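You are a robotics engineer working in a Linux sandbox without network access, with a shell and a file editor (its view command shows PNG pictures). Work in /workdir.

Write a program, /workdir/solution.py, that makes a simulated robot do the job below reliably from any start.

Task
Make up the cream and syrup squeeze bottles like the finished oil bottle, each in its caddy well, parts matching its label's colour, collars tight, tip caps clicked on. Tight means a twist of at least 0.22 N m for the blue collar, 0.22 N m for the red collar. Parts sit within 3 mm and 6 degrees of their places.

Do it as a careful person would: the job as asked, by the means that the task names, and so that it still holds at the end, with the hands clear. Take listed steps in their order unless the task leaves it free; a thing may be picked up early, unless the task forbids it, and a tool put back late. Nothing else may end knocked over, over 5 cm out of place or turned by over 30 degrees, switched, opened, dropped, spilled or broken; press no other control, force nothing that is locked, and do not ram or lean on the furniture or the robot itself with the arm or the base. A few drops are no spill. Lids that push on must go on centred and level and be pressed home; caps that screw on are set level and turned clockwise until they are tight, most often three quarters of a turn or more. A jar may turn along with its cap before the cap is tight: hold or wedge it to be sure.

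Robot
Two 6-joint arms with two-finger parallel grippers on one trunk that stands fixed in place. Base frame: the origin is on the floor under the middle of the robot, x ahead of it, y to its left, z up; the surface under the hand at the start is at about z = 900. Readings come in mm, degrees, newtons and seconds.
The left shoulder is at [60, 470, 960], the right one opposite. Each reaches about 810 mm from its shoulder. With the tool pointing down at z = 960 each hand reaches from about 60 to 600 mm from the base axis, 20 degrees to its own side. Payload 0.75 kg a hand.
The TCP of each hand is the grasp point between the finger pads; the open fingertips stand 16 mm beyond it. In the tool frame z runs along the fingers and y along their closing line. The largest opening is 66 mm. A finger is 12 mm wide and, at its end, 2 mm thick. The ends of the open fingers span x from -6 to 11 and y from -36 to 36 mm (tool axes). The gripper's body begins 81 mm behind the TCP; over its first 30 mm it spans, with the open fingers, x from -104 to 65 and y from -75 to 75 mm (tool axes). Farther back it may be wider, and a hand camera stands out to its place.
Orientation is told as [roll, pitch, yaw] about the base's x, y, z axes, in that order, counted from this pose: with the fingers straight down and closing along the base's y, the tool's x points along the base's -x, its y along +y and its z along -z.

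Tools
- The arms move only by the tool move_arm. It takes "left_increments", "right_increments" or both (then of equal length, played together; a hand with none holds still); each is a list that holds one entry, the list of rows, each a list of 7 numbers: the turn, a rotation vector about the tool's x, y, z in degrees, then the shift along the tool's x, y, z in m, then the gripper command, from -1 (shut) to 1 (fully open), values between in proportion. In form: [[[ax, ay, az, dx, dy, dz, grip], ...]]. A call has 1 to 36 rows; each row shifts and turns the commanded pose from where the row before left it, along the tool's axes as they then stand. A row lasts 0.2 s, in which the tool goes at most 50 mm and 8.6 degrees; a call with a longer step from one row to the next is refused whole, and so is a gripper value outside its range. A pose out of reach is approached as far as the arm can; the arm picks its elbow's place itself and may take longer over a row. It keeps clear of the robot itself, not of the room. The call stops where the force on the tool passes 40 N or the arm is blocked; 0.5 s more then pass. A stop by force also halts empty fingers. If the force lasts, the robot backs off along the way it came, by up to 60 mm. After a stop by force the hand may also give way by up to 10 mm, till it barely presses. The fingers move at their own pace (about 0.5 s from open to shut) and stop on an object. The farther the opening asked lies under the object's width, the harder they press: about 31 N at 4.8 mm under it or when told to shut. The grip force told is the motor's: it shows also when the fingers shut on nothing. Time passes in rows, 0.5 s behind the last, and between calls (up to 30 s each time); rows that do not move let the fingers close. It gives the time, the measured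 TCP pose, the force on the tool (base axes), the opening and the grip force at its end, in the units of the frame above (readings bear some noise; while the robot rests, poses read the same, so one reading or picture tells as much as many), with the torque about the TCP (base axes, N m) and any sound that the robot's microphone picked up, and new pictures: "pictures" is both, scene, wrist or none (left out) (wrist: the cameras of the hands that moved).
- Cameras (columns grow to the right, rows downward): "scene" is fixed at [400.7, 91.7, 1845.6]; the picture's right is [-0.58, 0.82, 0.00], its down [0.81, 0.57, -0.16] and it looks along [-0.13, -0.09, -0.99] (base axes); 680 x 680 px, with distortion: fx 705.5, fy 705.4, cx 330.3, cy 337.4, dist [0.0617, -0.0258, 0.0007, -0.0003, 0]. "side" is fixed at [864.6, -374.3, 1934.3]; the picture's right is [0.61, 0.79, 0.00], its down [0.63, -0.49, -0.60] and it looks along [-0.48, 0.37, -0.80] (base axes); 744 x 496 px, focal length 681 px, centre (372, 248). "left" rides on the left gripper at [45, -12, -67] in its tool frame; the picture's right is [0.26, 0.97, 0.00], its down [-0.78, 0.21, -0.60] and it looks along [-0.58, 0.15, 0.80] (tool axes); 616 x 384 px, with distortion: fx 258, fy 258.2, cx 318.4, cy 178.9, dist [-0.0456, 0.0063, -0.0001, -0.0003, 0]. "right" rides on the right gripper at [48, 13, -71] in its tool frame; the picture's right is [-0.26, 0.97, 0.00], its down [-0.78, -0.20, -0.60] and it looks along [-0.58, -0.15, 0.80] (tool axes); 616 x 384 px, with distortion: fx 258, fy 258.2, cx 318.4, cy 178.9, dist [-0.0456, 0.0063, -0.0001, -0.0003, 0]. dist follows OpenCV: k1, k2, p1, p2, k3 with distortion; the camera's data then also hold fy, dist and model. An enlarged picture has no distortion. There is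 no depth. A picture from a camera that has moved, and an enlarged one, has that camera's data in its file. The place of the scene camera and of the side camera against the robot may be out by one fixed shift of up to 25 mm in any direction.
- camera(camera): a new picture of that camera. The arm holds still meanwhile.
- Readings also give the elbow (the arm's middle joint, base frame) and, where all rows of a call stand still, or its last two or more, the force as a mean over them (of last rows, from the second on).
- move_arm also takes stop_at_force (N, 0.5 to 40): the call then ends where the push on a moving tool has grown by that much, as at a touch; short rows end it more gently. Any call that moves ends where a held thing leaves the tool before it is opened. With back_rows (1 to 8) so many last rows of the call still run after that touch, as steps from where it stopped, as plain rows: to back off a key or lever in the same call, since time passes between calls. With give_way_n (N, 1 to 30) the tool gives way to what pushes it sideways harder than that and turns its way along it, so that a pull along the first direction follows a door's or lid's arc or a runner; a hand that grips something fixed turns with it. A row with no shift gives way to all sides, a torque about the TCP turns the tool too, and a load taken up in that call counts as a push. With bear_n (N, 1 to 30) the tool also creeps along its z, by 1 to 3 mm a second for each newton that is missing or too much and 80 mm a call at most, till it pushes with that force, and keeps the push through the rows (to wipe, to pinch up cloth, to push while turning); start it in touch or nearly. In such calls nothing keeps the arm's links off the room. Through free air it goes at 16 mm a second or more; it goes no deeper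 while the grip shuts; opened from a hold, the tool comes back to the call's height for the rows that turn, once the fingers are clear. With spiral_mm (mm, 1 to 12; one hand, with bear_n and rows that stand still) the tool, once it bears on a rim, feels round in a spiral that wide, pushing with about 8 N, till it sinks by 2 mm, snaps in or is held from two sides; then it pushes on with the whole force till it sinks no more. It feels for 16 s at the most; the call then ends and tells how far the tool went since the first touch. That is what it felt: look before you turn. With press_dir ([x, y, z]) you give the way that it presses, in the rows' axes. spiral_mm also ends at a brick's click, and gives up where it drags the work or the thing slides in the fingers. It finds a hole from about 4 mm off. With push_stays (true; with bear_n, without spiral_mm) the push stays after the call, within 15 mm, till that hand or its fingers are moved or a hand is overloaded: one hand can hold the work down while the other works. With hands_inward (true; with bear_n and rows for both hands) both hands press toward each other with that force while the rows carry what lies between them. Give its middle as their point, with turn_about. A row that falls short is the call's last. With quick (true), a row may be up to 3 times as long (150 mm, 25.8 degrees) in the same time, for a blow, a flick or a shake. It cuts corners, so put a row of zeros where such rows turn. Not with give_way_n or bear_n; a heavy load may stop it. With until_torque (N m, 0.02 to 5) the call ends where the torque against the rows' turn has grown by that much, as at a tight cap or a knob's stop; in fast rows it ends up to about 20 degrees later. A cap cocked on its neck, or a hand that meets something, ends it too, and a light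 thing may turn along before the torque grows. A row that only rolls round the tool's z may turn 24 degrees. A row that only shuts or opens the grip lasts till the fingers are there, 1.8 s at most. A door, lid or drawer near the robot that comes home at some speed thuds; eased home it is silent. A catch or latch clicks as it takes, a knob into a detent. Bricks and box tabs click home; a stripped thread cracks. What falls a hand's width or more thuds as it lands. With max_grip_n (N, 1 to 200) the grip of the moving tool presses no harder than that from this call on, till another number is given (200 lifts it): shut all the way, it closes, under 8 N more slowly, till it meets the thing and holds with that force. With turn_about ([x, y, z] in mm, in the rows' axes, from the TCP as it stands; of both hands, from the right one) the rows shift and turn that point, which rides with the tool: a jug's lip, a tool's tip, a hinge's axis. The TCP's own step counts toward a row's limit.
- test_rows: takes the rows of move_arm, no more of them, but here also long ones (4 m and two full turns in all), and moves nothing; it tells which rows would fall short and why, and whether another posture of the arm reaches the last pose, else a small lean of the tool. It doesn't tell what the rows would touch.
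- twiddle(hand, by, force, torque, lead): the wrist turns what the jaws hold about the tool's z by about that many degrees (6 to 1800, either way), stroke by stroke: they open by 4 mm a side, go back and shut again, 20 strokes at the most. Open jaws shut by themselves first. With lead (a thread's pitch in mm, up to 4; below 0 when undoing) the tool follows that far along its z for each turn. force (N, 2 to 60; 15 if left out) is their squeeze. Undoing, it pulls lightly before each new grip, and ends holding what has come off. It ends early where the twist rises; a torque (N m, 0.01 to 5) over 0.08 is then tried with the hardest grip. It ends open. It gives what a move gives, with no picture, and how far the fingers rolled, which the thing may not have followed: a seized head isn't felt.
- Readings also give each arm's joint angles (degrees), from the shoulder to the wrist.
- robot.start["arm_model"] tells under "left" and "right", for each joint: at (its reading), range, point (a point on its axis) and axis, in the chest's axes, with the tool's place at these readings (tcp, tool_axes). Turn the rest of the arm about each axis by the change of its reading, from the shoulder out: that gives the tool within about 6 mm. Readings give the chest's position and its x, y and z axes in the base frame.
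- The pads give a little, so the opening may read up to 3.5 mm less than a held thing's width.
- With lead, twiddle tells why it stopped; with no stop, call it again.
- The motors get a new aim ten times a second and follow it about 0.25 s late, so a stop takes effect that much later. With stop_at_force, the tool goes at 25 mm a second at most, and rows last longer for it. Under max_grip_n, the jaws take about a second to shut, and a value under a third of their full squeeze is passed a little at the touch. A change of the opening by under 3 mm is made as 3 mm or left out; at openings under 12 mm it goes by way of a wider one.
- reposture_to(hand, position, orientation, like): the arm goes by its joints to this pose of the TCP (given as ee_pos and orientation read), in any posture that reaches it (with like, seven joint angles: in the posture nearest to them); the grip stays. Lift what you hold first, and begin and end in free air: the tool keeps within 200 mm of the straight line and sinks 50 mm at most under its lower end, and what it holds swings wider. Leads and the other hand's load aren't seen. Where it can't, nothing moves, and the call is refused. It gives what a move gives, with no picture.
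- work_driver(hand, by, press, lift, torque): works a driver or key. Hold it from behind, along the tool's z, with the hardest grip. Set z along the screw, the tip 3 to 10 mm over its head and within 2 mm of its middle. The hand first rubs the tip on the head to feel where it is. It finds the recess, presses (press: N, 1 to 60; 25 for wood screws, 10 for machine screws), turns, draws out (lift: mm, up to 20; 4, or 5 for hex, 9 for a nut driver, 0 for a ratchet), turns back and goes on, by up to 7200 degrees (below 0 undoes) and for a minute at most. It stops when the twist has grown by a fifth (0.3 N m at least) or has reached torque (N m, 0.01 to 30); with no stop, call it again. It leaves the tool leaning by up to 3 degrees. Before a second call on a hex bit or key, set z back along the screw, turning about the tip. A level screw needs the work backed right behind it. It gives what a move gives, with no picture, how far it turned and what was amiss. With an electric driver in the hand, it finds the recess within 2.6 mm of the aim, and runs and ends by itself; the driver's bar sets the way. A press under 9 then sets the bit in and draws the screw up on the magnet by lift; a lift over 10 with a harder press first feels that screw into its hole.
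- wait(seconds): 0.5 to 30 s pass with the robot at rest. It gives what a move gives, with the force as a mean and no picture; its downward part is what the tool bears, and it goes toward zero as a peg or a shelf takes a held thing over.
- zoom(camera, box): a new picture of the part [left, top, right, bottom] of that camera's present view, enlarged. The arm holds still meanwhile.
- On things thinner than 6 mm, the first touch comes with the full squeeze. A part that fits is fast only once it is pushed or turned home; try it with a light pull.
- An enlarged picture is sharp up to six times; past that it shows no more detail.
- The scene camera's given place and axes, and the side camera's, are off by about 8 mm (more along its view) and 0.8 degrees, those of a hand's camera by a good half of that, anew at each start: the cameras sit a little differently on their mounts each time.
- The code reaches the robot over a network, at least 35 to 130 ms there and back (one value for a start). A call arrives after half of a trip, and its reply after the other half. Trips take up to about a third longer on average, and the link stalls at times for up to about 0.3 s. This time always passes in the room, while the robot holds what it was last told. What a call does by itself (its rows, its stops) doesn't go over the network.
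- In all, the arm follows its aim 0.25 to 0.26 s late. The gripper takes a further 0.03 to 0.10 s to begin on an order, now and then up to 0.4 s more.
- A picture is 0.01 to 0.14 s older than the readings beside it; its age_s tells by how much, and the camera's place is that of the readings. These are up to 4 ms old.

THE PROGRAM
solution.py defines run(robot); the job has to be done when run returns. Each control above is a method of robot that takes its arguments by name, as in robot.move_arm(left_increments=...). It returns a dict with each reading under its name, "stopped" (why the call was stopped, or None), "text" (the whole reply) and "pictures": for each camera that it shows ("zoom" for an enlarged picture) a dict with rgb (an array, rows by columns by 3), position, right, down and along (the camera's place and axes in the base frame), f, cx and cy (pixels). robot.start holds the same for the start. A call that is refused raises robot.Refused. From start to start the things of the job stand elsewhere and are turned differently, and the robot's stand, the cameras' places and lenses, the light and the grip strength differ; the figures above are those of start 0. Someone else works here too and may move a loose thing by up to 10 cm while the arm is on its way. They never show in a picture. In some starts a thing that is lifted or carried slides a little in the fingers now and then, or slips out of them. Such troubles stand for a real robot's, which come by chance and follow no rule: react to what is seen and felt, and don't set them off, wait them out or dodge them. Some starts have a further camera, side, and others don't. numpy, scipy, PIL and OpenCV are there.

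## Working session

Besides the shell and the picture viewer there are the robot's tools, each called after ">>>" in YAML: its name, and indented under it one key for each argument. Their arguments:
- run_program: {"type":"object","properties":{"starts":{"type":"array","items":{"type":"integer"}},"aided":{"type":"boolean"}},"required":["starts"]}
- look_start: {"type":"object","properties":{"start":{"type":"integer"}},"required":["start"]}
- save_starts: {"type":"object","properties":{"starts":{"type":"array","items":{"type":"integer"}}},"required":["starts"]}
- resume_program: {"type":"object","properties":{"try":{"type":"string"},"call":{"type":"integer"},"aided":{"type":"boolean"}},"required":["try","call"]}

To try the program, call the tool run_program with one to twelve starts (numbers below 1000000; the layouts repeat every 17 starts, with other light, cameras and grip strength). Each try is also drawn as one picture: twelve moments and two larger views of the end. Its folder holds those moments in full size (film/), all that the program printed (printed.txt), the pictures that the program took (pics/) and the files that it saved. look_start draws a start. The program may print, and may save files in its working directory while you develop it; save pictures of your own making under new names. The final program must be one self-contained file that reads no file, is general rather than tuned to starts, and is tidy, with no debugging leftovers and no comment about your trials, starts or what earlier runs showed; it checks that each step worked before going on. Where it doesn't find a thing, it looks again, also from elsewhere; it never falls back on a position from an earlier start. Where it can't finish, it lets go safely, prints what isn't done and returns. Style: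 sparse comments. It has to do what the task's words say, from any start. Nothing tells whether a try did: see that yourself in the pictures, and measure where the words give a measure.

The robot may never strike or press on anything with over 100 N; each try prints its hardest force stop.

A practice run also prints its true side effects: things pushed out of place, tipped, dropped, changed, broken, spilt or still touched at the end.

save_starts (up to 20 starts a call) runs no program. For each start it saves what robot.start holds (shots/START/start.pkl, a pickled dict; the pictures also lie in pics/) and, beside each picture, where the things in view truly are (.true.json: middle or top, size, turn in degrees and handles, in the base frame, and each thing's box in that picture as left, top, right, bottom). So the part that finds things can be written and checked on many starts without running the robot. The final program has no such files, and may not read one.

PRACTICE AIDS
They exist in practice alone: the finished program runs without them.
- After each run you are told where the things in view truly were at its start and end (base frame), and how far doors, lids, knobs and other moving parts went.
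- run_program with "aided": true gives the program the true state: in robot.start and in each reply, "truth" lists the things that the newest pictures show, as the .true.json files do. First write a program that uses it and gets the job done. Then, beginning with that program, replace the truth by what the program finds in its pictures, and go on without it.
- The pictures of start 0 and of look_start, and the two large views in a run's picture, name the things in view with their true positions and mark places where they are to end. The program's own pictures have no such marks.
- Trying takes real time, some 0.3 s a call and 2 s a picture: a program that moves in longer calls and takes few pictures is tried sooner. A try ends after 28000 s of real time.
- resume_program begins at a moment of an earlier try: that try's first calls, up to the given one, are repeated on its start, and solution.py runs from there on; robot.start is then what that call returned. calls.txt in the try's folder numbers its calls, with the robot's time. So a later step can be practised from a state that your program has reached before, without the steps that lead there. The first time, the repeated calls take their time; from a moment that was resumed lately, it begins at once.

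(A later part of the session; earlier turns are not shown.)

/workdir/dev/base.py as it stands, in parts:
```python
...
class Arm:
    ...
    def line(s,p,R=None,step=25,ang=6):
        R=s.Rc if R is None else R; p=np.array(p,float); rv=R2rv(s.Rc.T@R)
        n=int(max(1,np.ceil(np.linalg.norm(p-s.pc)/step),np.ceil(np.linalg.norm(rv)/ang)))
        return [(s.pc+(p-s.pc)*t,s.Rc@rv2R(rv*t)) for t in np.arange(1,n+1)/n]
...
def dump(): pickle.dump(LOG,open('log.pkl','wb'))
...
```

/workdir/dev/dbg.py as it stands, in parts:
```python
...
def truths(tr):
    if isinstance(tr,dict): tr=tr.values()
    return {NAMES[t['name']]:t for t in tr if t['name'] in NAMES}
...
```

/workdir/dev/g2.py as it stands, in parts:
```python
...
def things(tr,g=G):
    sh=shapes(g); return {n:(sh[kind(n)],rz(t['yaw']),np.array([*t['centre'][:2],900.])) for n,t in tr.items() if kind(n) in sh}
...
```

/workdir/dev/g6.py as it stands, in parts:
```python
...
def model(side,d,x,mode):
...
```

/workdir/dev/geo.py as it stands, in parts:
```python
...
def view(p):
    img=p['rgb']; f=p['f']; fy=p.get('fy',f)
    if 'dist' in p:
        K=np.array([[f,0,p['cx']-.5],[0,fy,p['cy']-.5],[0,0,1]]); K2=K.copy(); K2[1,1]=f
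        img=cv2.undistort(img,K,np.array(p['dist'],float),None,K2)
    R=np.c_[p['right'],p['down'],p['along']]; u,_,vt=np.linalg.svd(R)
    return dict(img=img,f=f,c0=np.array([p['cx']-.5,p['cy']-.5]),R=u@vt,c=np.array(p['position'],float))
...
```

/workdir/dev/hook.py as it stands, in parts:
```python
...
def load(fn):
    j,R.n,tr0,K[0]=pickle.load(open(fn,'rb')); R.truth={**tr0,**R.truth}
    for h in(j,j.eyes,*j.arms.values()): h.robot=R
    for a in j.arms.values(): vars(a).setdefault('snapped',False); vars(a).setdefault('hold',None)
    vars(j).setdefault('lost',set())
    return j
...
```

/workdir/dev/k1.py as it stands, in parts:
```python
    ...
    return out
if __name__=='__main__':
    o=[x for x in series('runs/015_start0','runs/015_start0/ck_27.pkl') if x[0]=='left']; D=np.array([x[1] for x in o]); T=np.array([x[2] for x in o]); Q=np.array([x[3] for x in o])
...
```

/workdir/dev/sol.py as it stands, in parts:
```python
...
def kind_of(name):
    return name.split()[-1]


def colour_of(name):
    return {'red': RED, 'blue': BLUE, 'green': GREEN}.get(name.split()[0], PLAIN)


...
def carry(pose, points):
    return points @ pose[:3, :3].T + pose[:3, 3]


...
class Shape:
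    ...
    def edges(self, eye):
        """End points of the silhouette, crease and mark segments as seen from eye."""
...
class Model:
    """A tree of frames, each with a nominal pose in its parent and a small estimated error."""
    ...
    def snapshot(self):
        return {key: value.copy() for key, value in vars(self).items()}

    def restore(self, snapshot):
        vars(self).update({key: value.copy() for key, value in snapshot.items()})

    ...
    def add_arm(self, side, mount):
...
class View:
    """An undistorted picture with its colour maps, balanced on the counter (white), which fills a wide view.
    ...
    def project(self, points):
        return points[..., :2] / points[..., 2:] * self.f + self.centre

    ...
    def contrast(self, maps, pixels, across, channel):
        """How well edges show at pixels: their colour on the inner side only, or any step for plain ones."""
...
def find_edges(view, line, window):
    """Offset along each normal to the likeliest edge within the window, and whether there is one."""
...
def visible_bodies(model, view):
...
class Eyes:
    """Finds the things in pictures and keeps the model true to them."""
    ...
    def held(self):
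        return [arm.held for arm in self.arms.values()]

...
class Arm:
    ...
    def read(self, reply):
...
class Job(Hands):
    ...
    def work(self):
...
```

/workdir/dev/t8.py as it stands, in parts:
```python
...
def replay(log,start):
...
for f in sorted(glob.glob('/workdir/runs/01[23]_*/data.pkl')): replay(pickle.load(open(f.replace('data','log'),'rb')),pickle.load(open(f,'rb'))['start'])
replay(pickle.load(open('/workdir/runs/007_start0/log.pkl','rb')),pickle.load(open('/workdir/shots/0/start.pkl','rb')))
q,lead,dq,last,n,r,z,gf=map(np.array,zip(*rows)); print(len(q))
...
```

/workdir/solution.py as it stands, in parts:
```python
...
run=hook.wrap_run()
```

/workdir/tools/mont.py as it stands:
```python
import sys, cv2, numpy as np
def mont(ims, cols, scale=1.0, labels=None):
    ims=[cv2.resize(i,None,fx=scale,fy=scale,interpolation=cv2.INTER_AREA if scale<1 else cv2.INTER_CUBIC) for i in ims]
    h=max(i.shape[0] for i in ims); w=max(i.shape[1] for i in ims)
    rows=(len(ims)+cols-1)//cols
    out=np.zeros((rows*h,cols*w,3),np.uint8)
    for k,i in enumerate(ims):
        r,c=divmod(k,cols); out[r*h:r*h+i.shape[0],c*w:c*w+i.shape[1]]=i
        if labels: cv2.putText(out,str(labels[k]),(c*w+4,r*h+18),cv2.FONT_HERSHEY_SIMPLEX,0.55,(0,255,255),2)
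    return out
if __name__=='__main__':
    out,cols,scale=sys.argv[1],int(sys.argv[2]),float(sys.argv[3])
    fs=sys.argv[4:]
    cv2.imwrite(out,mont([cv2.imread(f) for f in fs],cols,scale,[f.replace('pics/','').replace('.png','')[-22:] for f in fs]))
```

```bash
cd /workdir/runs && python3 ../tools/mont.py ../view/a.png 3 0.8 017_start205/dbg/068.jpg 017_start206/dbg/045.jpg 017_start206/dbg/099.jpg 017_start206/dbg/106.jpg 017_start206/dbg/140.jpg 017_start214/dbg/044.jpg 017_start214/dbg/053.jpg 017_start214/dbg/104.jpg 017_start214/dbg/119.jpg 017_start214/dbg/139.jpg 017_start214/dbg/182.jpg 017_start219/dbg/086.jpg; awk '/^\[(3[0-9]|4[0-9]) /' 017_start206/log.txt | cut -c1-200 | sed 's/miss/m/'
```

```text
[30 80s]     l 22 [ 431.9   20.3 1076.5 -100.9   42. ] m [-3.79 -1.37  2.04] turn 0.5 F [-13.4  10.6  -6.1] Tz 0.11 w65.9 ++-++- 
[31 80s]   pic27 left rbot:0.93/1.2 rcap:1.00/1.1 S2 
[31 80s]     red bottle in None local [415.39 -64.45 900.  ] lean 0.0 | at [415.39 -64.45 900.  ] lean 0.0 | true [421.0, -68.0] z900.0 yaw 78 tilt 0
[32 82s]     l 4 [ 422.2  -29.1 1020.7 -101.    42. ] m [-0.58  0.02 -0.5 ] turn 0.1 F [-11.1  11.9  -3.5] Tz -0.11 w65.9 ++---+ 
[33 82s]   pic28 left rbot:0.87/0.4 rcap:1.00/0.4 S1 
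[33 82s]     red bottle in None local [415.64 -64.34 900.  ] lean 0.0 | at [415.64 -64.34 900.  ] lean 0.0 | true [421.0, -68.0] z900.0 yaw 78 tilt 0
[34 84s]     l 3 [ 419.4  -45.4 1002.2 -101.1   42. ] m [-1.14  0.41  0.25] turn 0.2 F [-12.3  12.7  -3.7] Tz 0.04 w65.9 ++---+ 
[35 85s]     l 2 [ 417.8  -53.3  993.3 -101.1   42. ] m [-0.59 -0.64 -0.84] turn 0.1 F [-4.   6.2  0.9] Tz -0.15 w65.9 ++---+ 
[36 86s]     l 1 [ 416.8  -58.5  987.3 -101.1   42. ] m [ 1.31 -0.82 -1.09] turn 0.1 F [-11.1  12.3  -2.9] Tz -0.16 w65.9 ++---+ 
[37 87s]     l 1 [ 416.8  -58.5  987.3 -101.1   42. ] m [0.31 0.27 0.72] turn 0.1 F [-12.3  13.6  -3. ] Tz 0.07 w65.9 ++--++ 
[39 91s]     l 5 [ 416.8  -58.5 1012.3 -101.1   42. ] m [-0.5   0.17  4.48] turn 0.6 F [-14.7  14.9  -7.2] Tz 0.13 w46.6 ++--++ 
[40 91s]   pic29 left rbot:0.87/0.8 rcap:1.00/0.5 S2 
[40 91s]     red bottle in left tool local [54.94 -0.04 67.38] lean 137.4 | at [415.86 -62.11 920.99] lean 1.2 | true [422.0, -68.0] z920.0 yaw 79 tilt 1
[41 94s] !! stopped=stopped in row 4 (left hand): the force on the tool passed its limit at 40 N (the readings are from after the stop); the commanded pose is now the measured one | left joints allow 
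[41 94s] TROUBLE stopped in row 4 (left hand): the force on the tool passed its limit at 40 N (the readings are from after the stop); the commanded pose is now the measured one
[43 99s]     l 12 [ 296.6   22.5 1016.8  -61.7   42.6] m [ 0.23  3.02 10.52] turn 1.1 F [-0.5  1.2 -2.4] Tz -0.02 w46.6 +++--+ 
[44 99s]   pic30 left ccad:1.00/0.8 rbot:0.86/2.6 bcap:1.00/0.9 rcap:1.00/1.3 S7 
[45 102s]     l 5 [ 296.1   21.8 1000.   -62.    40.8] m [ 0.79 -0.26 -4.2 ] turn 0.4 F [-0.4  1.2  0.1] Tz -0.02 w46.6 ++++-- 
[46 103s]     l 2 [296.1  21.8 992.  -62.   40.8] m [ 0.62  0.55 -3.33] turn 0.1 F [-0.1 -0.5  2.2] Tz 0.01 w46.6 +++--+ 
[47 104s]     l 3 [296.1  21.8 983.  -62.   40.8] m [-0.33  0.44 -3.3 ] turn 0.4 F [-0.1  0.5  5.1] Tz 0.01 w46.6 -++--+ T
[49 107s]     l 2 [293.1  27.6 992.5 -62.   40.8] m [-0.76  0.7  -2.55] turn 0.6 F [ 5.1 -9.9 -1.5] Tz -0.02 w65.7 --+++- 
```

View /workdir/view/a.png

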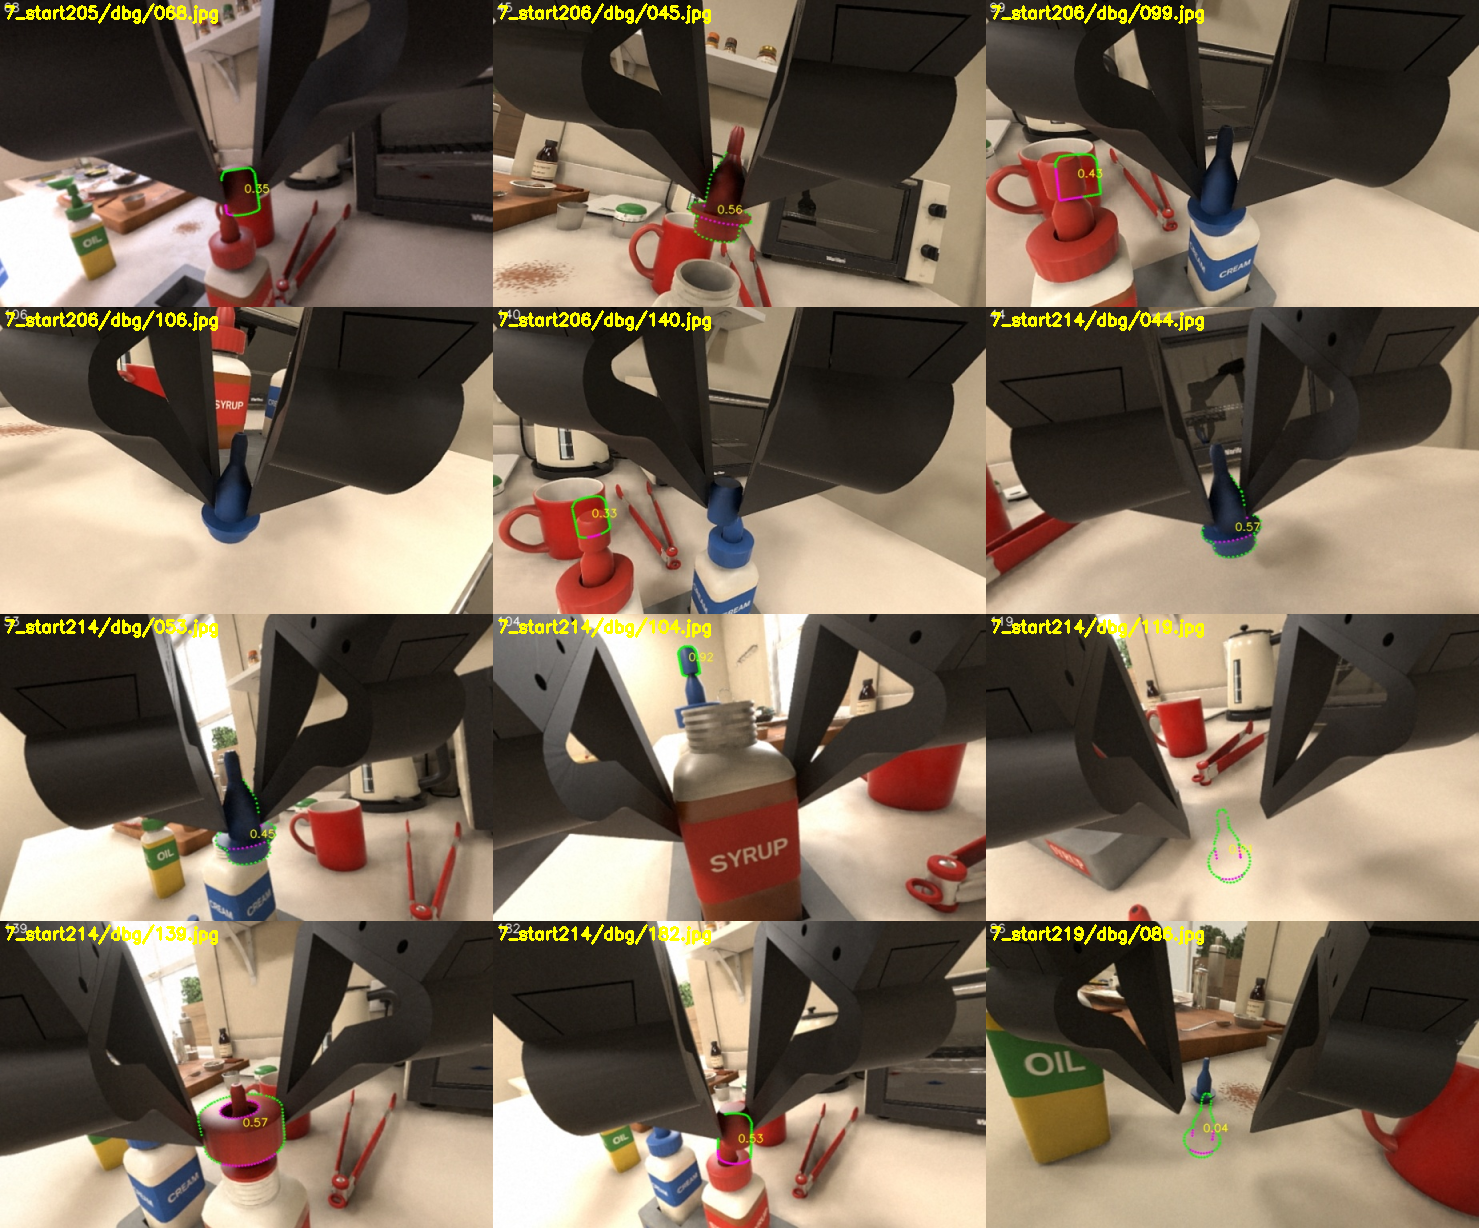

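```bash
cd /workdir && ls runs/017_start206/pics | head -12; ls runs/017_start206/pics | wc -l; cat runs/017_start206/pics/041_*.json 2>/dev/null | head -30; sed -n 38,46p runs/017_start206/calls.txt | cut -c1-200; python3 - <<'EOF'
import pickle,json,glob
L=pickle.load(open('/workdir/runs/017_start206/log.pkl','rb'))
print(len(L)); k,kw,r=L[40]; print(k,r['text']); print([ [round(x,3) for x in row] for row in kw['left_increments'][0][:6]]); print(L[38][2]['text'])
f=sorted(glob.glob('/workdir/runs/017_start206/pics/*.json'))[8]; print(f,open(f).read())
EOF
du -sh runs; df -h /workdir | tail -1
```

```text
000_left.json
000_left.png
000_right.json
000_right.png
000_scene.json
000_scene.png
000_side.json
000_side.png
004_scene.json
004_scene.png
005_zoom.json
005_zoom.png
414
{"position": [441.8, 98.7, 1099.4], "right": [0.9884, 0.0319, -0.1485], "down": [0.1518, -0.1644, 0.9747], "along": [0.0066, -0.9859, -0.1674], "f": 258.0, "cx": 318.4, "cy": 178.9, "fy": 258.2, "dist": [-0.0456, 0.0063, -0.0001, -0.0003, 0], "model": "radial", "age_s": 0.122}38 89.1 s move_arm
39 91.1 s move_arm
40 91.2 s camera
41 93.8 s move_arm
42 94.6 s move_arm
43 98.7 s move_arm
44 98.8 s camera
45 101.8 s move_arm
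46 103.0 s move_arm
697
move_arm time_s: 93.8
left_ee_pos: [418.6, -51.2, 996.4]
left_orientation: [-2.0, -42.0, -92.4]
left_ft_force: [-8.7, 8.5, -3.2]
left_wrist_torque: [0.03, -0.07, 0.05]
left_grip_width: 46.6
left_gripper_force: 16.8
left_joint angles: [46.3, 39.5, 0.0, 52.2, 34.7, 62.6, -56.1]
left_elbow: [224.1, 298.8, 1153.9]
right_ee_pos: [234.8, -456.1, 1158.4]
right_orientation: [-2.3, -12.7, -1.9]
right_ft_force: [0.8, 0.8, 0.2]
right_wrist_torque: [-0.04, -0.08, -0.03]
right_grip_width: 65.9
right_gripper_force: 0.1
right_joint angles: [10.1, -38.6, 0.0, 104.8, -5.0, 101.9, 10.7]
right_elbow: [-79.0, -494.9, 1231.2]
left joints allow a turn about the tool's z of: [110.0, -230.0]
chest position: [0.0, -0.3, 960.0]
chest axes: [[1.0, 0.0, 0.0], [0.0, 1.0, 0.0], [0.0, 0.0, 1.0]]
stops so far: 1, the hardest at 40 N
stopped in row 4 (left hand): the force on the tool passed its limit at 40 N (the readings are from after the stop); the commanded pose is now the measured one
[[-0.182, -0.299, 0.256, -0.007, 0.001, -0.009, -1.0], [-4.062, -1.166, -2.146, -0.008, -0.01, -0.03, -1.0], [-2.69, 0.05, -2.938, 0.005, -0.008, -0.014, -1.0], [-2.771, 0.014, -3.021, 0.006, -0.006, -0.015, -1.0], [-2.737, -0.022, -3.0, 0.006, -0.005, -0.015, -1.0], [-2.702, -0.051, -2.982, 0.006, -0.004, -0.016, -1.0]]
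time_s: 91.1
left_ee_pos: [423.2, -67.7, 1016.3]
left_orientation: [1.2, -44.4, -99.8]
left_ft_force: [-14.7, 14.9, -7.2]
left_mean force: [-13.76, 14.33, -6.54]
left_wrist_torque: [-0.17, -0.07, 0.13]
left_grip_width: 46.6
left_gripper_force: 16.9
left_joint angles: [46.2, 45.1, 0.0, 39.3, 36.1, 68.9, -58.3]
left_elbow: [236.1, 286.1, 1130.0]
right_ee_pos: [234.9, -456.1, 1158.5]
right_orientation: [-2.4, -12.7, -1.9]
right_ft_force: [1.9, 0.8, -0.1]
right_mean force: [2.07, 1.27, 1.21]
right_wrist_torque: [-0.02, -0.06, -0.05]
right_grip_width: 65.9
right_gripper_force: 0.0
right_joint angles: [10.2, -38.6, 0.0, 104.7, -5.1, 101.9, 10.7]
right_elbow: [-79.1, -495.1, 1232.0]
left joints allow a turn about the tool's z of: [110.0, -230.0]
chest position: [0.0, -0.3, 960.0]
chest axes: [[1.0, 0.0, 0.0], [0.0, 1.0, 0.0], [0.0, 0.0, 1.0]]
/workdir/runs/017_start206/pics/008_zoom.json {"position": [564.2, 149.3, 1814.5], "right": [-0.4309, 0.9024, 0.0], "down": [0.846, 0.4039, -0.3481], "along": [-0.3142, -0.15, -0.9374], "f": 3927.2, "cx": -681.8, "cy": -182.4, "age_s": 0.117}
3.0G	runs
/dev/vda        252G  4.7G   77G   6% /
```

```bash
cd /workdir && mkdir -p bak/v2 && cp parts/* dev/hook.py dev/sol.py bak/v2/ && cat > dev/replay.py <<'EOF'
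"""replays recorded tries on the same code and saves the model before each wide look"""
from dbg import *
import glob
from PIL import Image
def pic(d,n,cam):
    p=json.load(open('%s/pics/%03d_%s.json'%(d,n,cam))); p['rgb']=np.array(Image.open('%s/pics/%03d_%s.png'%(d,n,cam)).convert('RGB')); return p
class Play:
    class Refused(Exception): pass
    def __init__(s,d):
        s.d=d; s.L=pickle.load(open(d+'/log.pkl','rb')); s.n=0; s.truth={}
        s.start=pickle.load(open(d+'/start.pkl','rb')) if os.path.exists(d+'/start.pkl') else None
    def __getattr__(s,k):
        if k.startswith('__'): raise AttributeError(k)
        def g(**kw):
            k0,kw0,r=s.L[s.n]; s.n+=1; assert k==k0,(s.n,k,k0); r=dict(r)
            if k=='zoom': assert np.abs(np.array(kw['box'])-kw0['box']).max()<3,(s.n,kw,kw0)
            if k!='move_arm': c='zoom' if k=='zoom' else kw['camera']; r['pictures']={c:pic(s.d,s.n,c)}
            if r.get('truth'): s.truth.update(truths(r['truth']))
            return r
        return g
if __name__=='__main__':
  for d in sys.argv[1:]:
    P=Play(d); out=[]
    j,n,tr,_=pickle.load(open(d+'/ck_0.pkl','rb'))
    for h in(j,j.eyes,*j.arms.values()): h.robot=P
    reg=Eyes.register
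    def reg2(e,view,names):
        n=P.n; snap=e.model.snapshot(); r=reg(e,view,names)
        if P.L[n-1][0]=='camera' and view.arm and 'finger' not in list(names)[0]:
            snap['P']=snap['P'].astype(np.float64); snap['things']={k:None for k in snap['things']}
            out.append(dict(d=d,n=n,cam=view.camera,arm=view.arm,names=list(names),snap=snap,held=[h for h in e.held() if h],truth=dict(P.truth),seen=r[0],failed=r[1]))
        return r
    Eyes.register=reg2
    try: j.work()
    except Exception as e: print('diverged',repr(e))
    Eyes.register=reg
    print(d,P.n,len(P.L),len(out)); pickle.dump(out,open(d+'/looks.pkl','wb'))
EOF
ls runs/017_start205/ck_0.pkl; cd dev; time (for s in 205 206 208; do python3 replay.py /workdir/runs/017_start$s | tail -2; done & for s in 214 215 219; do python3 replay.py /workdir/runs/017_start$s | tail -2; done; wait)
```

```text
runs/017_start205/ck_0.pkl
diverged FileNotFoundError(2, 'No such file or directory')
/workdir/runs/017_start205 3 518 0
diverged FileNotFoundError(2, 'No such file or directory')
/workdir/runs/017_start214 3 663 0
diverged FileNotFoundError(2, 'No such file or directory')
/workdir/runs/017_start206 3 697 0
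diverged FileNotFoundError(2, 'No such file or directory')
/workdir/runs/017_start215 3 545 0
diverged FileNotFoundError(2, 'No such file or directory')
/workdir/runs/017_start219 3 521 0
diverged FileNotFoundError(2, 'No such file or directory')
/workdir/runs/017_start208 3 628 0
real	0m7.691s
user	0m11.975s
sys	0m1.181s
```

```bash
cd /workdir && head -8 runs/017_start206/calls.txt; ls runs/017_start206/pics/*.png | sed 's/.*\///' | head -60 | tr '\n' ' '; python3 - <<'EOF'
import pickle
L=pickle.load(open('/workdir/runs/017_start206/log.pkl','rb'))
print([(i+1,k) for i,(k,kw,r) in enumerate(L[:45]) if k!='move_arm'])
EOF
```

```text
1 4.1 s move_arm
2 8.1 s move_arm
3 8.2 s camera
4 9.5 s zoom
5 10.5 s zoom
6 11.5 s zoom
7 12.8 s zoom
8 13.6 s zoom
000_left.png 000_right.png 000_scene.png 000_side.png 004_scene.png 005_zoom.png 006_zoom.png 007_zoom.png 008_zoom.png 009_zoom.png 011_zoom.png 012_zoom.png 013_zoom.png 014_zoom.png 015_scene.png 016_side.png 017_zoom.png 020_left.png 023_left.png 026_left.png 030_right.png 033_right.png 036_right.png 041_left.png 043_left.png 052_left.png 057_left.png 065_left.png 068_left.png 075_left.png 078_left.png 080_left.png 082_left.png 090_left.png 095_left.png 098_left.png 101_left.png 108_left.png 111_left.png 113_left.png 114_zoom.png 118_left.png 126_left.png 128_left.png 135_left.png 137_left.png 139_left.png 142_left.png 147_left.png 151_left.png 155_left.png 157_left.png 166_left.png 168_left.png 171_left.png 174_left.png 179_left.png 184_left.png 187_left.png 192_left.png [(3, 'camera'), (4, 'zoom'), (5, 'zoom'), (6, 'zoom'), (7, 'zoom'), (8, 'zoom'), (9, 'zoom'), (10, 'zoom'), (11, 'zoom'), (12, 'zoom'), (13, 'camera'), (14, 'camera'), (15, 'zoom'), (17, 'camera'), (19, 'camera'), (21, 'camera'), (24, 'camera'), (26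, 'camera'), (28, 'camera'), (31, 'camera'), (33, 'camera'), (40, 'camera'), (44, 'camera')]
```

```bash
cd /workdir && python3 - <<'EOF'
def sub(fn,a,b,n=1):
    s=open(fn).read(); assert s.count(a)>=1,(fn,a); open(fn,'w').write(s.replace(a,b,n))
f='dev/replay.py'
sub(f,'''def pic(d,n,cam):
    p=json.load(open('%s/pics/%03d_%s.json'%(d,n,cam))); p['rgb']=np.array(Image.open('%s/pics/%03d_%s.png'%(d,n,cam)).convert('RGB')); return p''','''def pic(fn):
    p=json.load(open(fn[:-4]+'.json')); p['rgb']=np.array(Image.open(fn).convert('RGB')); return p''')
sub(f,"s.truth={}\n","s.truth={}; s.files=iter(sorted((f for f in glob.glob(d+'/pics/*.png') if '/000_' not in f),key=lambda f:int(f.split('/')[-1].split('_')[0])))\n")
sub(f,"r['pictures']={c:pic(s.d,s.n,c)}","s.fn=next(s.files); assert s.fn.endswith(c+'.png'),s.fn; r['pictures']={c:pic(s.fn)}")
sub(f,"dict(d=d,n=n,","dict(d=d,n=n,fn=P.fn,")
EOF
cd dev; time (for s in 205 206 208; do python3 replay.py /workdir/runs/017_start$s | tail -2; done & for s in 214 215 219; do python3 replay.py /workdir/runs/017_start$s | tail -2; done; wait)
```

```text
Both bottles are made up.
/workdir/runs/017_start205 518 518 104
Both bottles are made up.
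/workdir/runs/017_start214 663 663 141
Not done: blue cap.
/workdir/runs/017_start206 697 697 136
Both bottles are made up.
/workdir/runs/017_start215 545 545 109
Both bottles are made up.
/workdir/runs/017_start219 521 521 105
Still running in the background as job /tmp/bash_jobs.1000/d8e3db9603e2 (pid 4747).
```

```bash
cd /workdir && cat > dev/looks.py <<'EOF'
from replay import *
def looks(pat='017*'):
    return [l for f in sorted(glob.glob('/workdir/runs/%s/looks.pkl'%pat)) for l in pickle.load(open(f,'rb'))]
M0=Model()
for s in SIGN: M0.add_arm(s,np.eye(4))
def setup(l):
    m=Model(); m.restore(l['snap'])
    m.things={k:(M0.things[k] if k in M0.things else (SHAPES[kind_of(k)],colour_of(k))) for k in m.things}
    return m,View(l['cam'],pic(l['fn']),l['arm'])
def crop(fit,name,text='',size=300,fingers=True):
    v=fit.view; l=fit.lines[name]; lo,hi=l.pixels.min(0),l.pixels.max(0); c=(lo+hi)/2; r=max(hi-lo)/2*1.35+12; k=size/2/r
    im=cv2.warpAffine(np.clip(255*(v.image/255).clip(0)**.7,0,255).astype(np.uint8)[...,::-1],np.c_[k*np.eye(2),size/2-k*c],(size,size),flags=cv2.INTER_CUBIC)
    off,found=find_edges(v,l,2); close=found&(abs(off)<max(.9,.35*l.scale)); tint=v.contrast(v.maps,l.pixels,np.clip(l.scale,1.5,4)*l.normals,l.channel)
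    for u,ch,cl,t in zip(l.pixels,l.channel,close,tint):
        cv2.circle(im,tuple(np.rint(((u-c)*k+size/2)*16).astype(int)),30,((0,255,0) if t>.3 else (0,255,255)) if cl and ch else (255,255,0) if cl else (255,0,255),-1,cv2.LINE_AA,4)
    if fingers:
        for n,b in visible_bodies(fit.model,v).items():
            if b[1]==DARK:
                a,e=(carry(inv(b[2]),p) for p in b[0].edges(b[2][:3,3]))
                for p,q in zip(a,e):
                    if min(p[2],q[2])>5: cv2.line(im,*[tuple(np.rint((v.project(x)-c)*k+size/2).astype(int).clip(-9999,9999).tolist()) for x in(p,q)],(255,255,255),1,cv2.LINE_AA)
    im=im[::-1,::-1].copy(); cv2.putText(im,text,(3,12),0,.42,(0,0,0),3,cv2.LINE_AA); cv2.putText(im,text,(3,12),0,.42,(255,255,255),1,cv2.LINE_AA); return im
EOF
cat > dev/v1.py <<'EOF'
from looks import *
L=looks(); ims=[]
print(len(L))
import collections
C=collections.Counter((kind_of(n),'held' if n in l['held'] else 'seat' if l['snap']['parent'][n] else 'free',s>.5) for l in L for n,s in l['failed'].items())
T=collections.Counter((kind_of(n),'held' if n in l['held'] else 'seat' if l['snap']['parent'][n] else 'free') for l in L for n in list(l['failed'])+list(l['seen']))
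for k in sorted(T): print(k,T[k],'failed',C[k+(True,)],C[k+(False,)])
for l in L:
    for n,s in l['failed'].items():
        if n in l['held']:
            m,v=setup(l); f=Fit(m,v,l['names']); q=f.run()
            if n in f.lines: ims.append(crop(f,n,'%s/%d %s q%.2f s%.2f S%.0f'%(l['d'][-3:],l['n'],n,q[n],s,f.surprise)))
print(len(ims)); cv2.imwrite('/workdir/view/a.png',mont(ims[:20],5))
EOF
sleep 45; cd dev; python3 v1.py
```

```text
722
('bottle', 'free') 220 failed 1 5
('bottle', 'held') 70 failed 0 0
('bottle', 'seat') 611 failed 0 20
('caddy', 'free') 498 failed 0 9
('cap', 'free') 262 failed 3 0
('cap', 'held') 89 failed 4 1
('cap', 'seat') 157 failed 14 5
('collar', 'free') 206 failed 1 5
('collar', 'held') 88 failed 5 0
('collar', 'seat') 496 failed 6 20
('nozzle', 'free') 226 failed 9 4
('nozzle', 'held') 72 failed 3 3
('nozzle', 'seat') 481 failed 1 31
('oil', 'free') 297 failed 2 8
16
```

View /workdir/view/a.png

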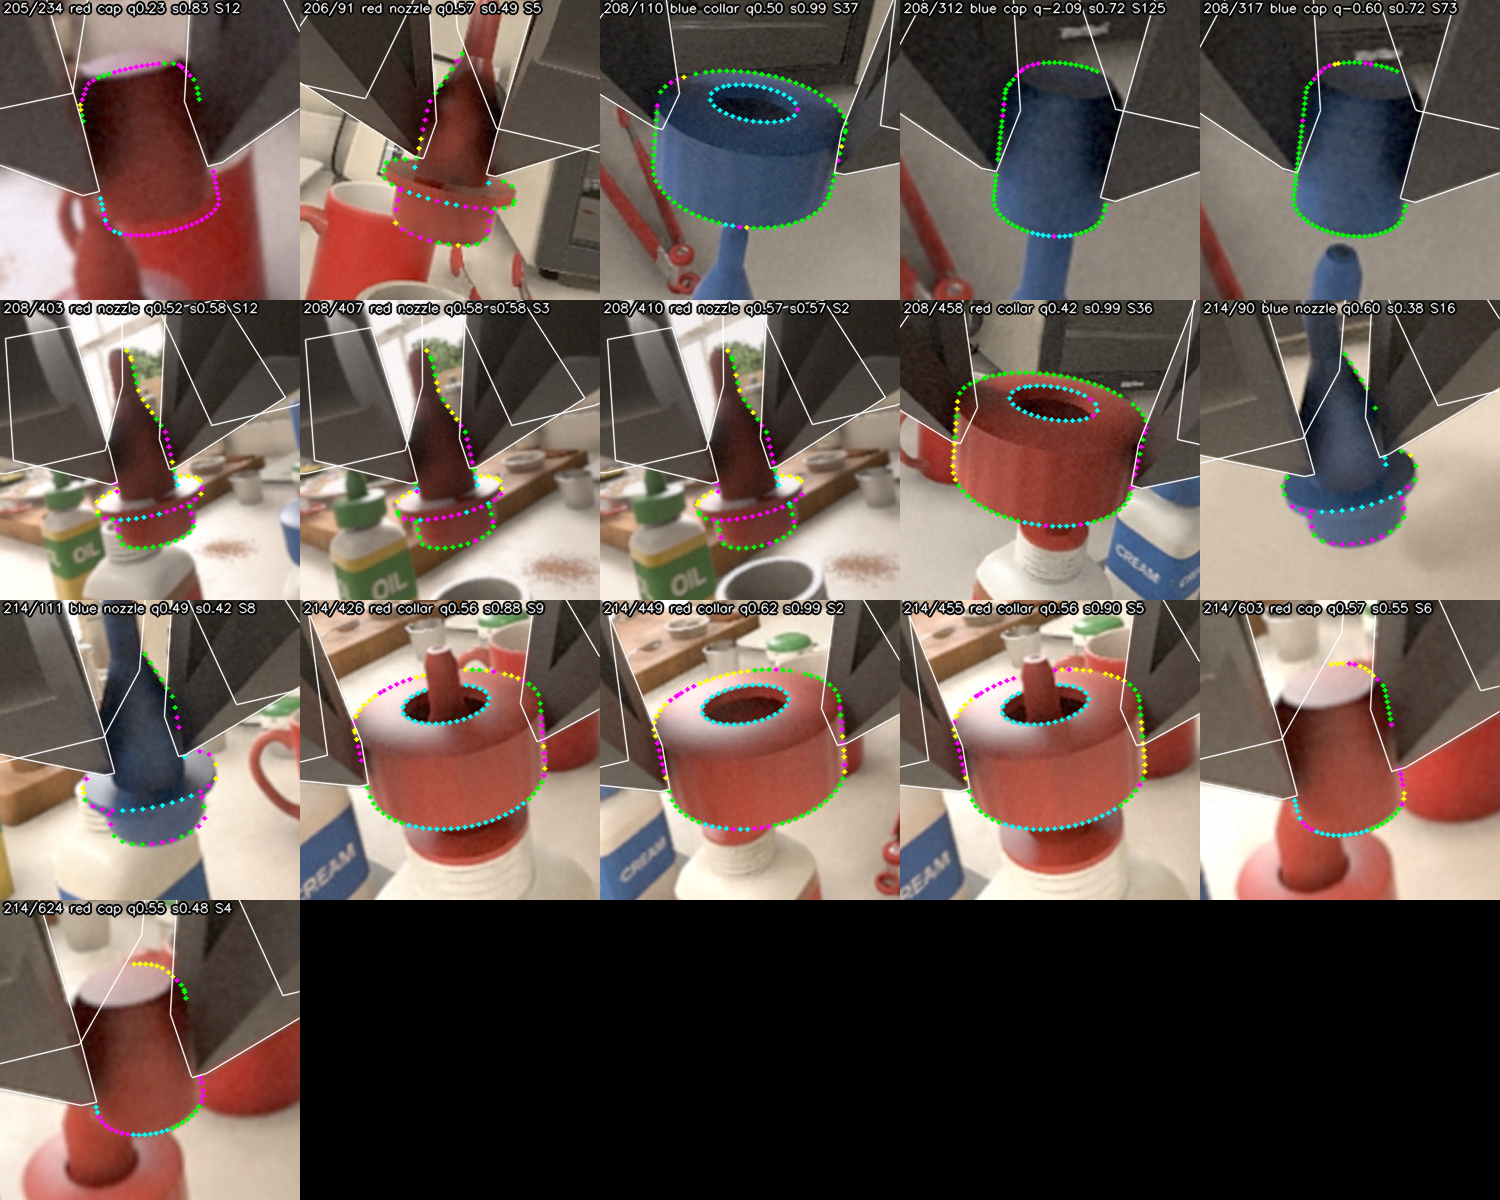

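```bash
cd /workdir && awk '/^\[(10[89]|11[0-9]|12[0-9]|13[0-9]|14[0-3]) /' runs/017_start208/log.txt | cut -c1-200 | sed 's/miss/m/' | head -60; echo ......;  awk '/^\[(30[89]|31[0-9]|32[0-4]) /' runs/017_start208/log.txt | cut -c1-220 | sed 's/miss/m/'
```

```text
[108 202s]   pic55 left bcol:0.86/0.1 rcol:0.94/1.0 bnoz:1.00/0.9 rnoz:0.98/0.9 bbot:0.83/1.2 rbot:0.83/1.2 S7 
[108 202s]     blue collar in left tool local [ 9.89  0.04 21.21] lean 145.4 | at [ 437.47   63.11 1094.21] lean 0.3 | true [435.0, 68.0] z1094.0 yaw -94 tilt 0
[108 202s]     blue bottle in caddy local [-48.63  -0.09   8.13] lean 0.3 | at [478.52  17.37 908.13] lean 0.3 | true [477.0, 23.0] z908.0 yaw 14 tilt 0
[109 206s]     l 8 [ 476.7   20.6 1111.1  -47.1   34.6] m [-0.54  0.01 -5.57] turn 0.6 F [ 0.2 -0.7  3.2] Tz -0.02 w38.0 -++++- 
[110 206s]   pic56 left  S0 FAILED {'blue collar': 0.99, 'blue nozzle': 0.36, 'red nozzle': 0.69}
[111 206s]   pic57 left bcol:0.85/0.0 S0 
[112 206s]   pic58 left rnoz:0.99/3.0 S19 
[112 206s]     blue collar in left tool local [ 9.92  0.04 21.21] lean 145.4 | at [ 479.29   18.21 1089.09] lean 0.2 | true [476.0, 25.0] z1088.0 yaw -94 tilt 0
[112 206s]     blue bottle in caddy local [-48.62  -0.08   8.12] lean 0.3 | at [478.47  17.45 908.12] lean 0.3 | true [477.0, 23.0] z908.0 yaw 14 tilt 0
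[113 209s]     l 1 [ 476.6   20.7 1105.1  -47.1   34.6] m [-0.17 -0.97  4.22] turn 0.8 F [-1.3  1.6 -5.2] Tz -0.05 w38.0 +-+--+ 
[114 211s]     l 6 [ 476.5   20.6 1069.1  -47.1   34.6] m [-0.74 -0.59  0.55] turn 0.4 F [ 13.8 -13.8   6.3] Tz -0.02 w38.0 +-+--+ 
[115 211s]   pic59 left bcol:0.87/0.2 rcol:0.95/1.7 bnoz:0.93/1.1 rnoz:0.99/1.9 bbot:0.94/1.3 S16 
[115 211s]     blue collar in left tool local [10.03  0.1  21.06] lean 145.3 | at [ 480.64   17.82 1046.85] lean 0.3 | true [479.0, 23.0] z1047.0 yaw -93 tilt 0
[116 213s]     l 2 [ 476.5   20.5 1065.   -47.1   34.7] m [0.95 0.41 1.05] turn 0.3 F [ 12.7 -14.8   5.9] Tz 0.04 w38.0 +-++-- 
[117 214s]     l 1 [ 476.5   20.5 1062.   -47.1   34.7] m [-0.61 -0.19 -0.68] turn 0.5 F [ 5.7 -5.2 -0.1] Tz -0.04 w38.0 +-+--+ 
[118 216s]     l 2 [ 476.5   20.5 1054.   -47.1   34.7] m [-0.51  0.39 -2.06] turn 0.4 F [ 12.6 -13.    4.5] Tz 0.02 w38.0 +-++-- T
[119 217s]     l 2 [ 476.4   20.5 1048.   -47.1   34.7] m [ 0.38 -0.18 -5.38] turn 0.3 F [ 11.7 -12.5   4.6] Tz 0.05 w38.0 +-++-- T
[120 217s]   pic60 left bcol:0.89/0.0 rcol:0.99/0.6 bnoz:0.88/0.6 rnoz:0.98/0.6 bbot:0.91/0.7 S7 
[120 217s]     blue collar in left tool local [10.03  0.09 21.03] lean 145.2 | at [ 478.89   17.82 1031.21] lean 0.4 | true [477.0, 23.0] z1031.0 yaw -94 tilt 0
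[121 221s]     l 11 [ 476.4   20.5 1111.   -47.1   34.7] m [ 0.24  0.23 -2.34] turn 0.4 F [-3.8  3.7 -0.7] Tz 0.05 w38.0 ++-+++ 
[122 222s]     l 1 [ 477.    20.7 1111.   -47.1   34.8] m [1.32 0.48 0.96] turn 0.3 F [-0.2  1.2  2.3] Tz -0.02 w38.0 -+++-+ 
[123 222s]   pic61 left bcol:0.94/0.0 bnoz:0.92/3.1 rnoz:0.97/2.2 S20 
[123 222s]     blue collar in left tool local [10.04  0.09 20.98] lean 145.2 | at [ 477.95   17.26 1086.27] lean 0.3 | true [475.0, 24.0] z1085.0 yaw -94 tilt 1
[123 222s]     blue bottle in caddy local [-48.43  -0.12   8.1 ] lean 1.2 | at [478.59  17.95 908.1 ] lean 1.2 | true [477.0, 23.0] z908.0 yaw 14 tilt 0
[124 224s]     l 2 [ 479.    18.6 1104.9  -47.1   34.8] m [ 0.71  0.53 -2.75] turn 0.2 F [ 1.9 -2.7  4.4] Tz -0.01 w38.0 -+++-- 
[125 227s]     l 6 [ 478.4   19.  1068.9  -47.1   34.8] m [ 0.11 -1.12  6.55] turn 0.6 F [ 9.2 -9.6  1.1] Tz 0.02 w38.0 --++-- 
[126 227s]   pic62 left bcol:0.83/0.1 rcol:0.97/1.4 bnoz:0.65/1.1 rnoz:0.98/1.6 S11 FAILED {'blue bottle': 0.18}
[126 227s]     blue collar in left tool local [10.12  0.08 20.91] lean 145.2 | at [ 481.48   17.07 1040.57] lean 0.5 | true [480.0, 22.0] z1040.0 yaw -94 tilt 1
[127 229s]     l 2 [ 478.4   19.3 1064.9  -47.1   34.8] m [-0.82 -0.38 -0.87] turn 0.2 F [ 14.2 -14.1   6. ] Tz -0.02 w38.0 +-+--+ 
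[128 230s]     l 1 [ 478.3   19.3 1061.9  -47.1   34.8] m [-0.   -0.41  0.33] turn 0.2 F [ 13.9 -13.6   5.3] Tz -0.01 w38.0 +-++-+ 
[129 232s]     l 3 [ 478.2   19.4 1053.9  -47.1   34.8] m [-0.39  0.03 -2.23] turn 0.4 F [ 12.  -13.4   4.7] Tz 0.04 w38.0 +-++-- T
[130 233s]     l 2 [ 478.1   19.4 1047.9  -47.1   34.8] m [ 0.59  0.19 -6.25] turn 0.5 F [ 8.4 -8.6  3.8] Tz 0.02 w38.0 --++-+ T
[131 233s]   pic63 left bcol:0.90/0.0 rcol:0.98/0.2 bnoz:0.96/1.2 rnoz:0.99/0.3 bbot:0.90/0.2 S2 
[131 233s]     blue collar in left tool local [10.13  0.07 20.88] lean 145.0 | at [ 480.21   16.51 1031.84] lean 0.4 | true [478.0, 22.0] z1031.0 yaw -94 tilt 0
[132 237s]     l 11 [ 478.1   19.4 1110.9  -47.1   34.8] m [-1.52 -0.15  0.69] turn 0.3 F [ 3.2 -4.7  5. ] Tz 0.04 w38.0 -+--++ 
[133 238s]     l 1 [ 477.5   20.  1110.9  -47.1   35. ] m [-2.01  0.34  0.95] turn 0.3 F [-0.2 -0.6  1.4] Tz -0.04 w38.0 ++-+++ 
[134 238s]   pic64 left bcol:0.77/0.2 bnoz:0.79/3.8 rnoz:0.79/3.0 S29 
[134 238s]     blue collar in left tool local [10.05  0.06 21.02] lean 145.1 | at [ 481.61   17.14 1085.71] lean 0.4 | true [478.0, 24.0] z1085.0 yaw -94 tilt 0
[134 238s]     blue bottle in caddy local [-48.25  -0.23   8.12] lean 1.6 | at [478.73  18.45 908.12] lean 1.6 | true [477.0, 23.0] z908.0 yaw 14 tilt 0
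[135 240s]     l 2 [ 480.    18.2 1104.9  -47.1   34.9] m [ 1.57 -1.37 -3.1 ] turn 0.5 F [-0.2  0.9  3.5] Tz 0.04 w38.0 -+++-- 
[136 243s]     l 7 [ 479.2   18.8 1069.   -47.1   34.9] m [ 2.36 -1.45  9.17] turn 1.0 F [ 1.  -0.9 -3.8] Tz 0.00 w38.0 --++-- 
[137 243s]   pic65 left bcol:0.78/0.1 rcol:0.97/1.6 rnoz:0.98/1.9 S12 FAILED {'blue nozzle': 0.19, 'blue bottle': 0.19}
[137 243s]     blue collar in left tool local [10.12  0.07 20.96] lean 145.1 | at [ 480.18   17.06 1038.24] lean 0.7 | true [478.0, 22.0] z1038.0 yaw -94 tilt 1
[138 245s]     l 2 [ 479.2   18.8 1065.   -47.1   34.9] m [-0.22  0.07  1.3 ] turn 0.2 F [ 13.9 -14.4   5.9] Tz 0.07 w38.0 +-+--- 
[139 246s]     l 1 [ 479.2   18.9 1062.   -47.1   34.9] m [-0.24 -1.02 -0.24] turn 0.2 F [ 12.5 -12.8   6.6] Tz -0.02 w38.0 +-+--+ 
[140 248s]     l 2 [ 479.    19.  1054.   -47.1   34.9] m [ 1.05  0.04 -1.8 ] turn 0.2 F [ 4.7 -5.5  0.8] Tz -0.02 w38.0 +-++-+ T
[141 249s]     l 2 [ 478.8   19.1 1048.   -47.1   34.9] m [ 0.81  0.85 -5.77] turn 0.5 F [ 5.7 -7.2  2.6] Tz 0.01 w38.0 --++-- T
[142 249s]   pic66 left bcol:0.88/0.4 rcol:0.96/0.5 bnoz:0.96/1.6 rnoz:0.98/0.6 bbot:0.86/0.3 S7 
[142 249s]     blue collar in left tool local [10.47  0.15 20.71] lean 143.1 | at [ 480.43   15.72 1031.13] lean 1.6 | true [478.0, 21.0] z1030.0 yaw -94 tilt 2
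[143 253s]     l 11 [ 478.8   19.1 1110.9  -47.1   34.9] m [ 1.01 -0.47 -5.53] turn 0.8 F [ 1.3 -2.4  3.7] Tz 0.04 w38.0 -+--+- 
[143 253s] TROUBLE the blue collar does not go into its seat
......
[308 511s]     l 3 [ 472.7   20.8 1088.9  -47.4   33.2] m [-0.91  0.9  -4.9 ] turn 0.7 F [ 13.4 -15.    8.8] Tz 0.02 w14.0 --+--- T
[309 511s]   pic96 left bcol:0.99/1.3 rcol:0.98/1.3 bnoz:0.95/1.3 rnoz:0.98/1.4 bcap:0.85/0.2 S13 
[309 511s]     blue cap in left tool local [ 8.49 -0.11 20.78] lean 146.9 | at [ 476.88   16.01 1072.49] lean 1.1 | true [475.0, 21.0] z1073.0 yaw -74 tilt 2
[310 514s]     l 4 [ 472.7   20.8 1110.   -47.4   33.2] m [-0.96  1.45  5.56] turn 0.3 F [ 10.1 -11.6   3.9] Tz 0.03 w14.0 -+--+- 
[311 515s]     l 1 [ 471.9   21.5 1110.   -47.4   33.1] m [ 0.   -0.18  4.98] turn 0.9 F [  9.5 -10.1   4.8] Tz 0.00 w14.0 -+-++- 
[312 515s]   pic97 left bnoz:0.81/6.5 S25 FAILED {'red collar': 0.5, 'blue collar': 0.6, 'red nozzle': 0.67, 'blue cap': 0.72}
[313 515s]   pic98 left  S0 FAILED {'blue collar': 0.65}
[314 515s]   pic99 left  S0 FAILED {'red nozzle': 0.67}
[315 515s]   pic100 left bcap:0.68/0.3 S1 
[315 515s]   pic101 retrace left blue collar True 0.95
[315 515s]   pic102 retrace left red nozzle True 0.96
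[315 515s]     blue cap in left tool local [ 8.71 -0.12 20.61] lean 145.9 | at [ 474.35   18.7  1081.71] lean 2.1 | true [469.0, 27.0] z1079.0 yaw -74 tilt 4
[315 515s]     blue nozzle in blue bottle local [ -0.21  -0.05 115.2 ] lean 0.5 | at [ 479.58   13.86 1023.17] lean 2.4 | true [473.0, 23.0] z1023.0 yaw 104 tilt 0
[316 521s]     l 2 [ 478.3   15.3 1103.7  -47.4   34.1] m [ 1.47 -1.02 -1.71] turn 0.1 F [ 2.3 -3.9  1. ] Tz 0.07 w14.0 -+++-- 
[317 521s]   pic103 left  S0 FAILED {'red collar': 0.08, 'blue collar': 0.5, 'blue nozzle': 0.28, 'red nozzle': 0.67, 'blue cap': 0.72}
[318 521s]   pic104 left rnoz:0.83/1.6 S26 
[319 521s]   pic105 left bcap:0.70/0.1 S0 
[319 521s]     blue cap in left tool local [ 8.79 -0.12 20.5 ] lean 145.4 | at [ 479.81   13.27 1083.4 ] lean 0.6 | true [474.0, 23.0] z1080.0 yaw -74 tilt 1
[320 524s]     l 2 [ 478.2   15.5 1099.6  -47.4   34.6] m [  2.6   -2.29 -14.06] turn 1.2 F [-7.8  7.7 -7.5] Tz -0.03 w14.0 --++-- 
[321 526s]     l 1 [ 478.1   15.6 1096.6  -47.4   34.6] m [  2.48  -2.87 -11.97] turn 1.0 F [-11.   11.2  -6.6] Tz 0.08 w14.0 --++-- 
[322 527s]     l 2 [ 477.9   15.8 1088.6  -47.4   34.6] m [-0.76 -0.02 -6.43] turn 0.8 F [-8.9  9.  -4.8] Tz 0.02 w14.0 --++-+ T
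[323 527s]   pic106 left rcol:1.00/0.5 bnoz:0.97/6.1 bcap:0.78/0.1 S17 FAILED {'blue collar': 0.48, 'red nozzle': 0.66}
[324 527s]   pic107 left  S0 FAILED {'red nozzle': 0.67}
[324 527s]   pic108 retrace left red nozzle True 0.98
[324 527s]     blue cap in left tool local [ 8.66 -0.13 20.5 ] lean 145.6 | at [ 481.8    11.93 1073.89] lean 1.2 | true [480.0, 17.0] z1074.0 yaw -74 tilt 0
```

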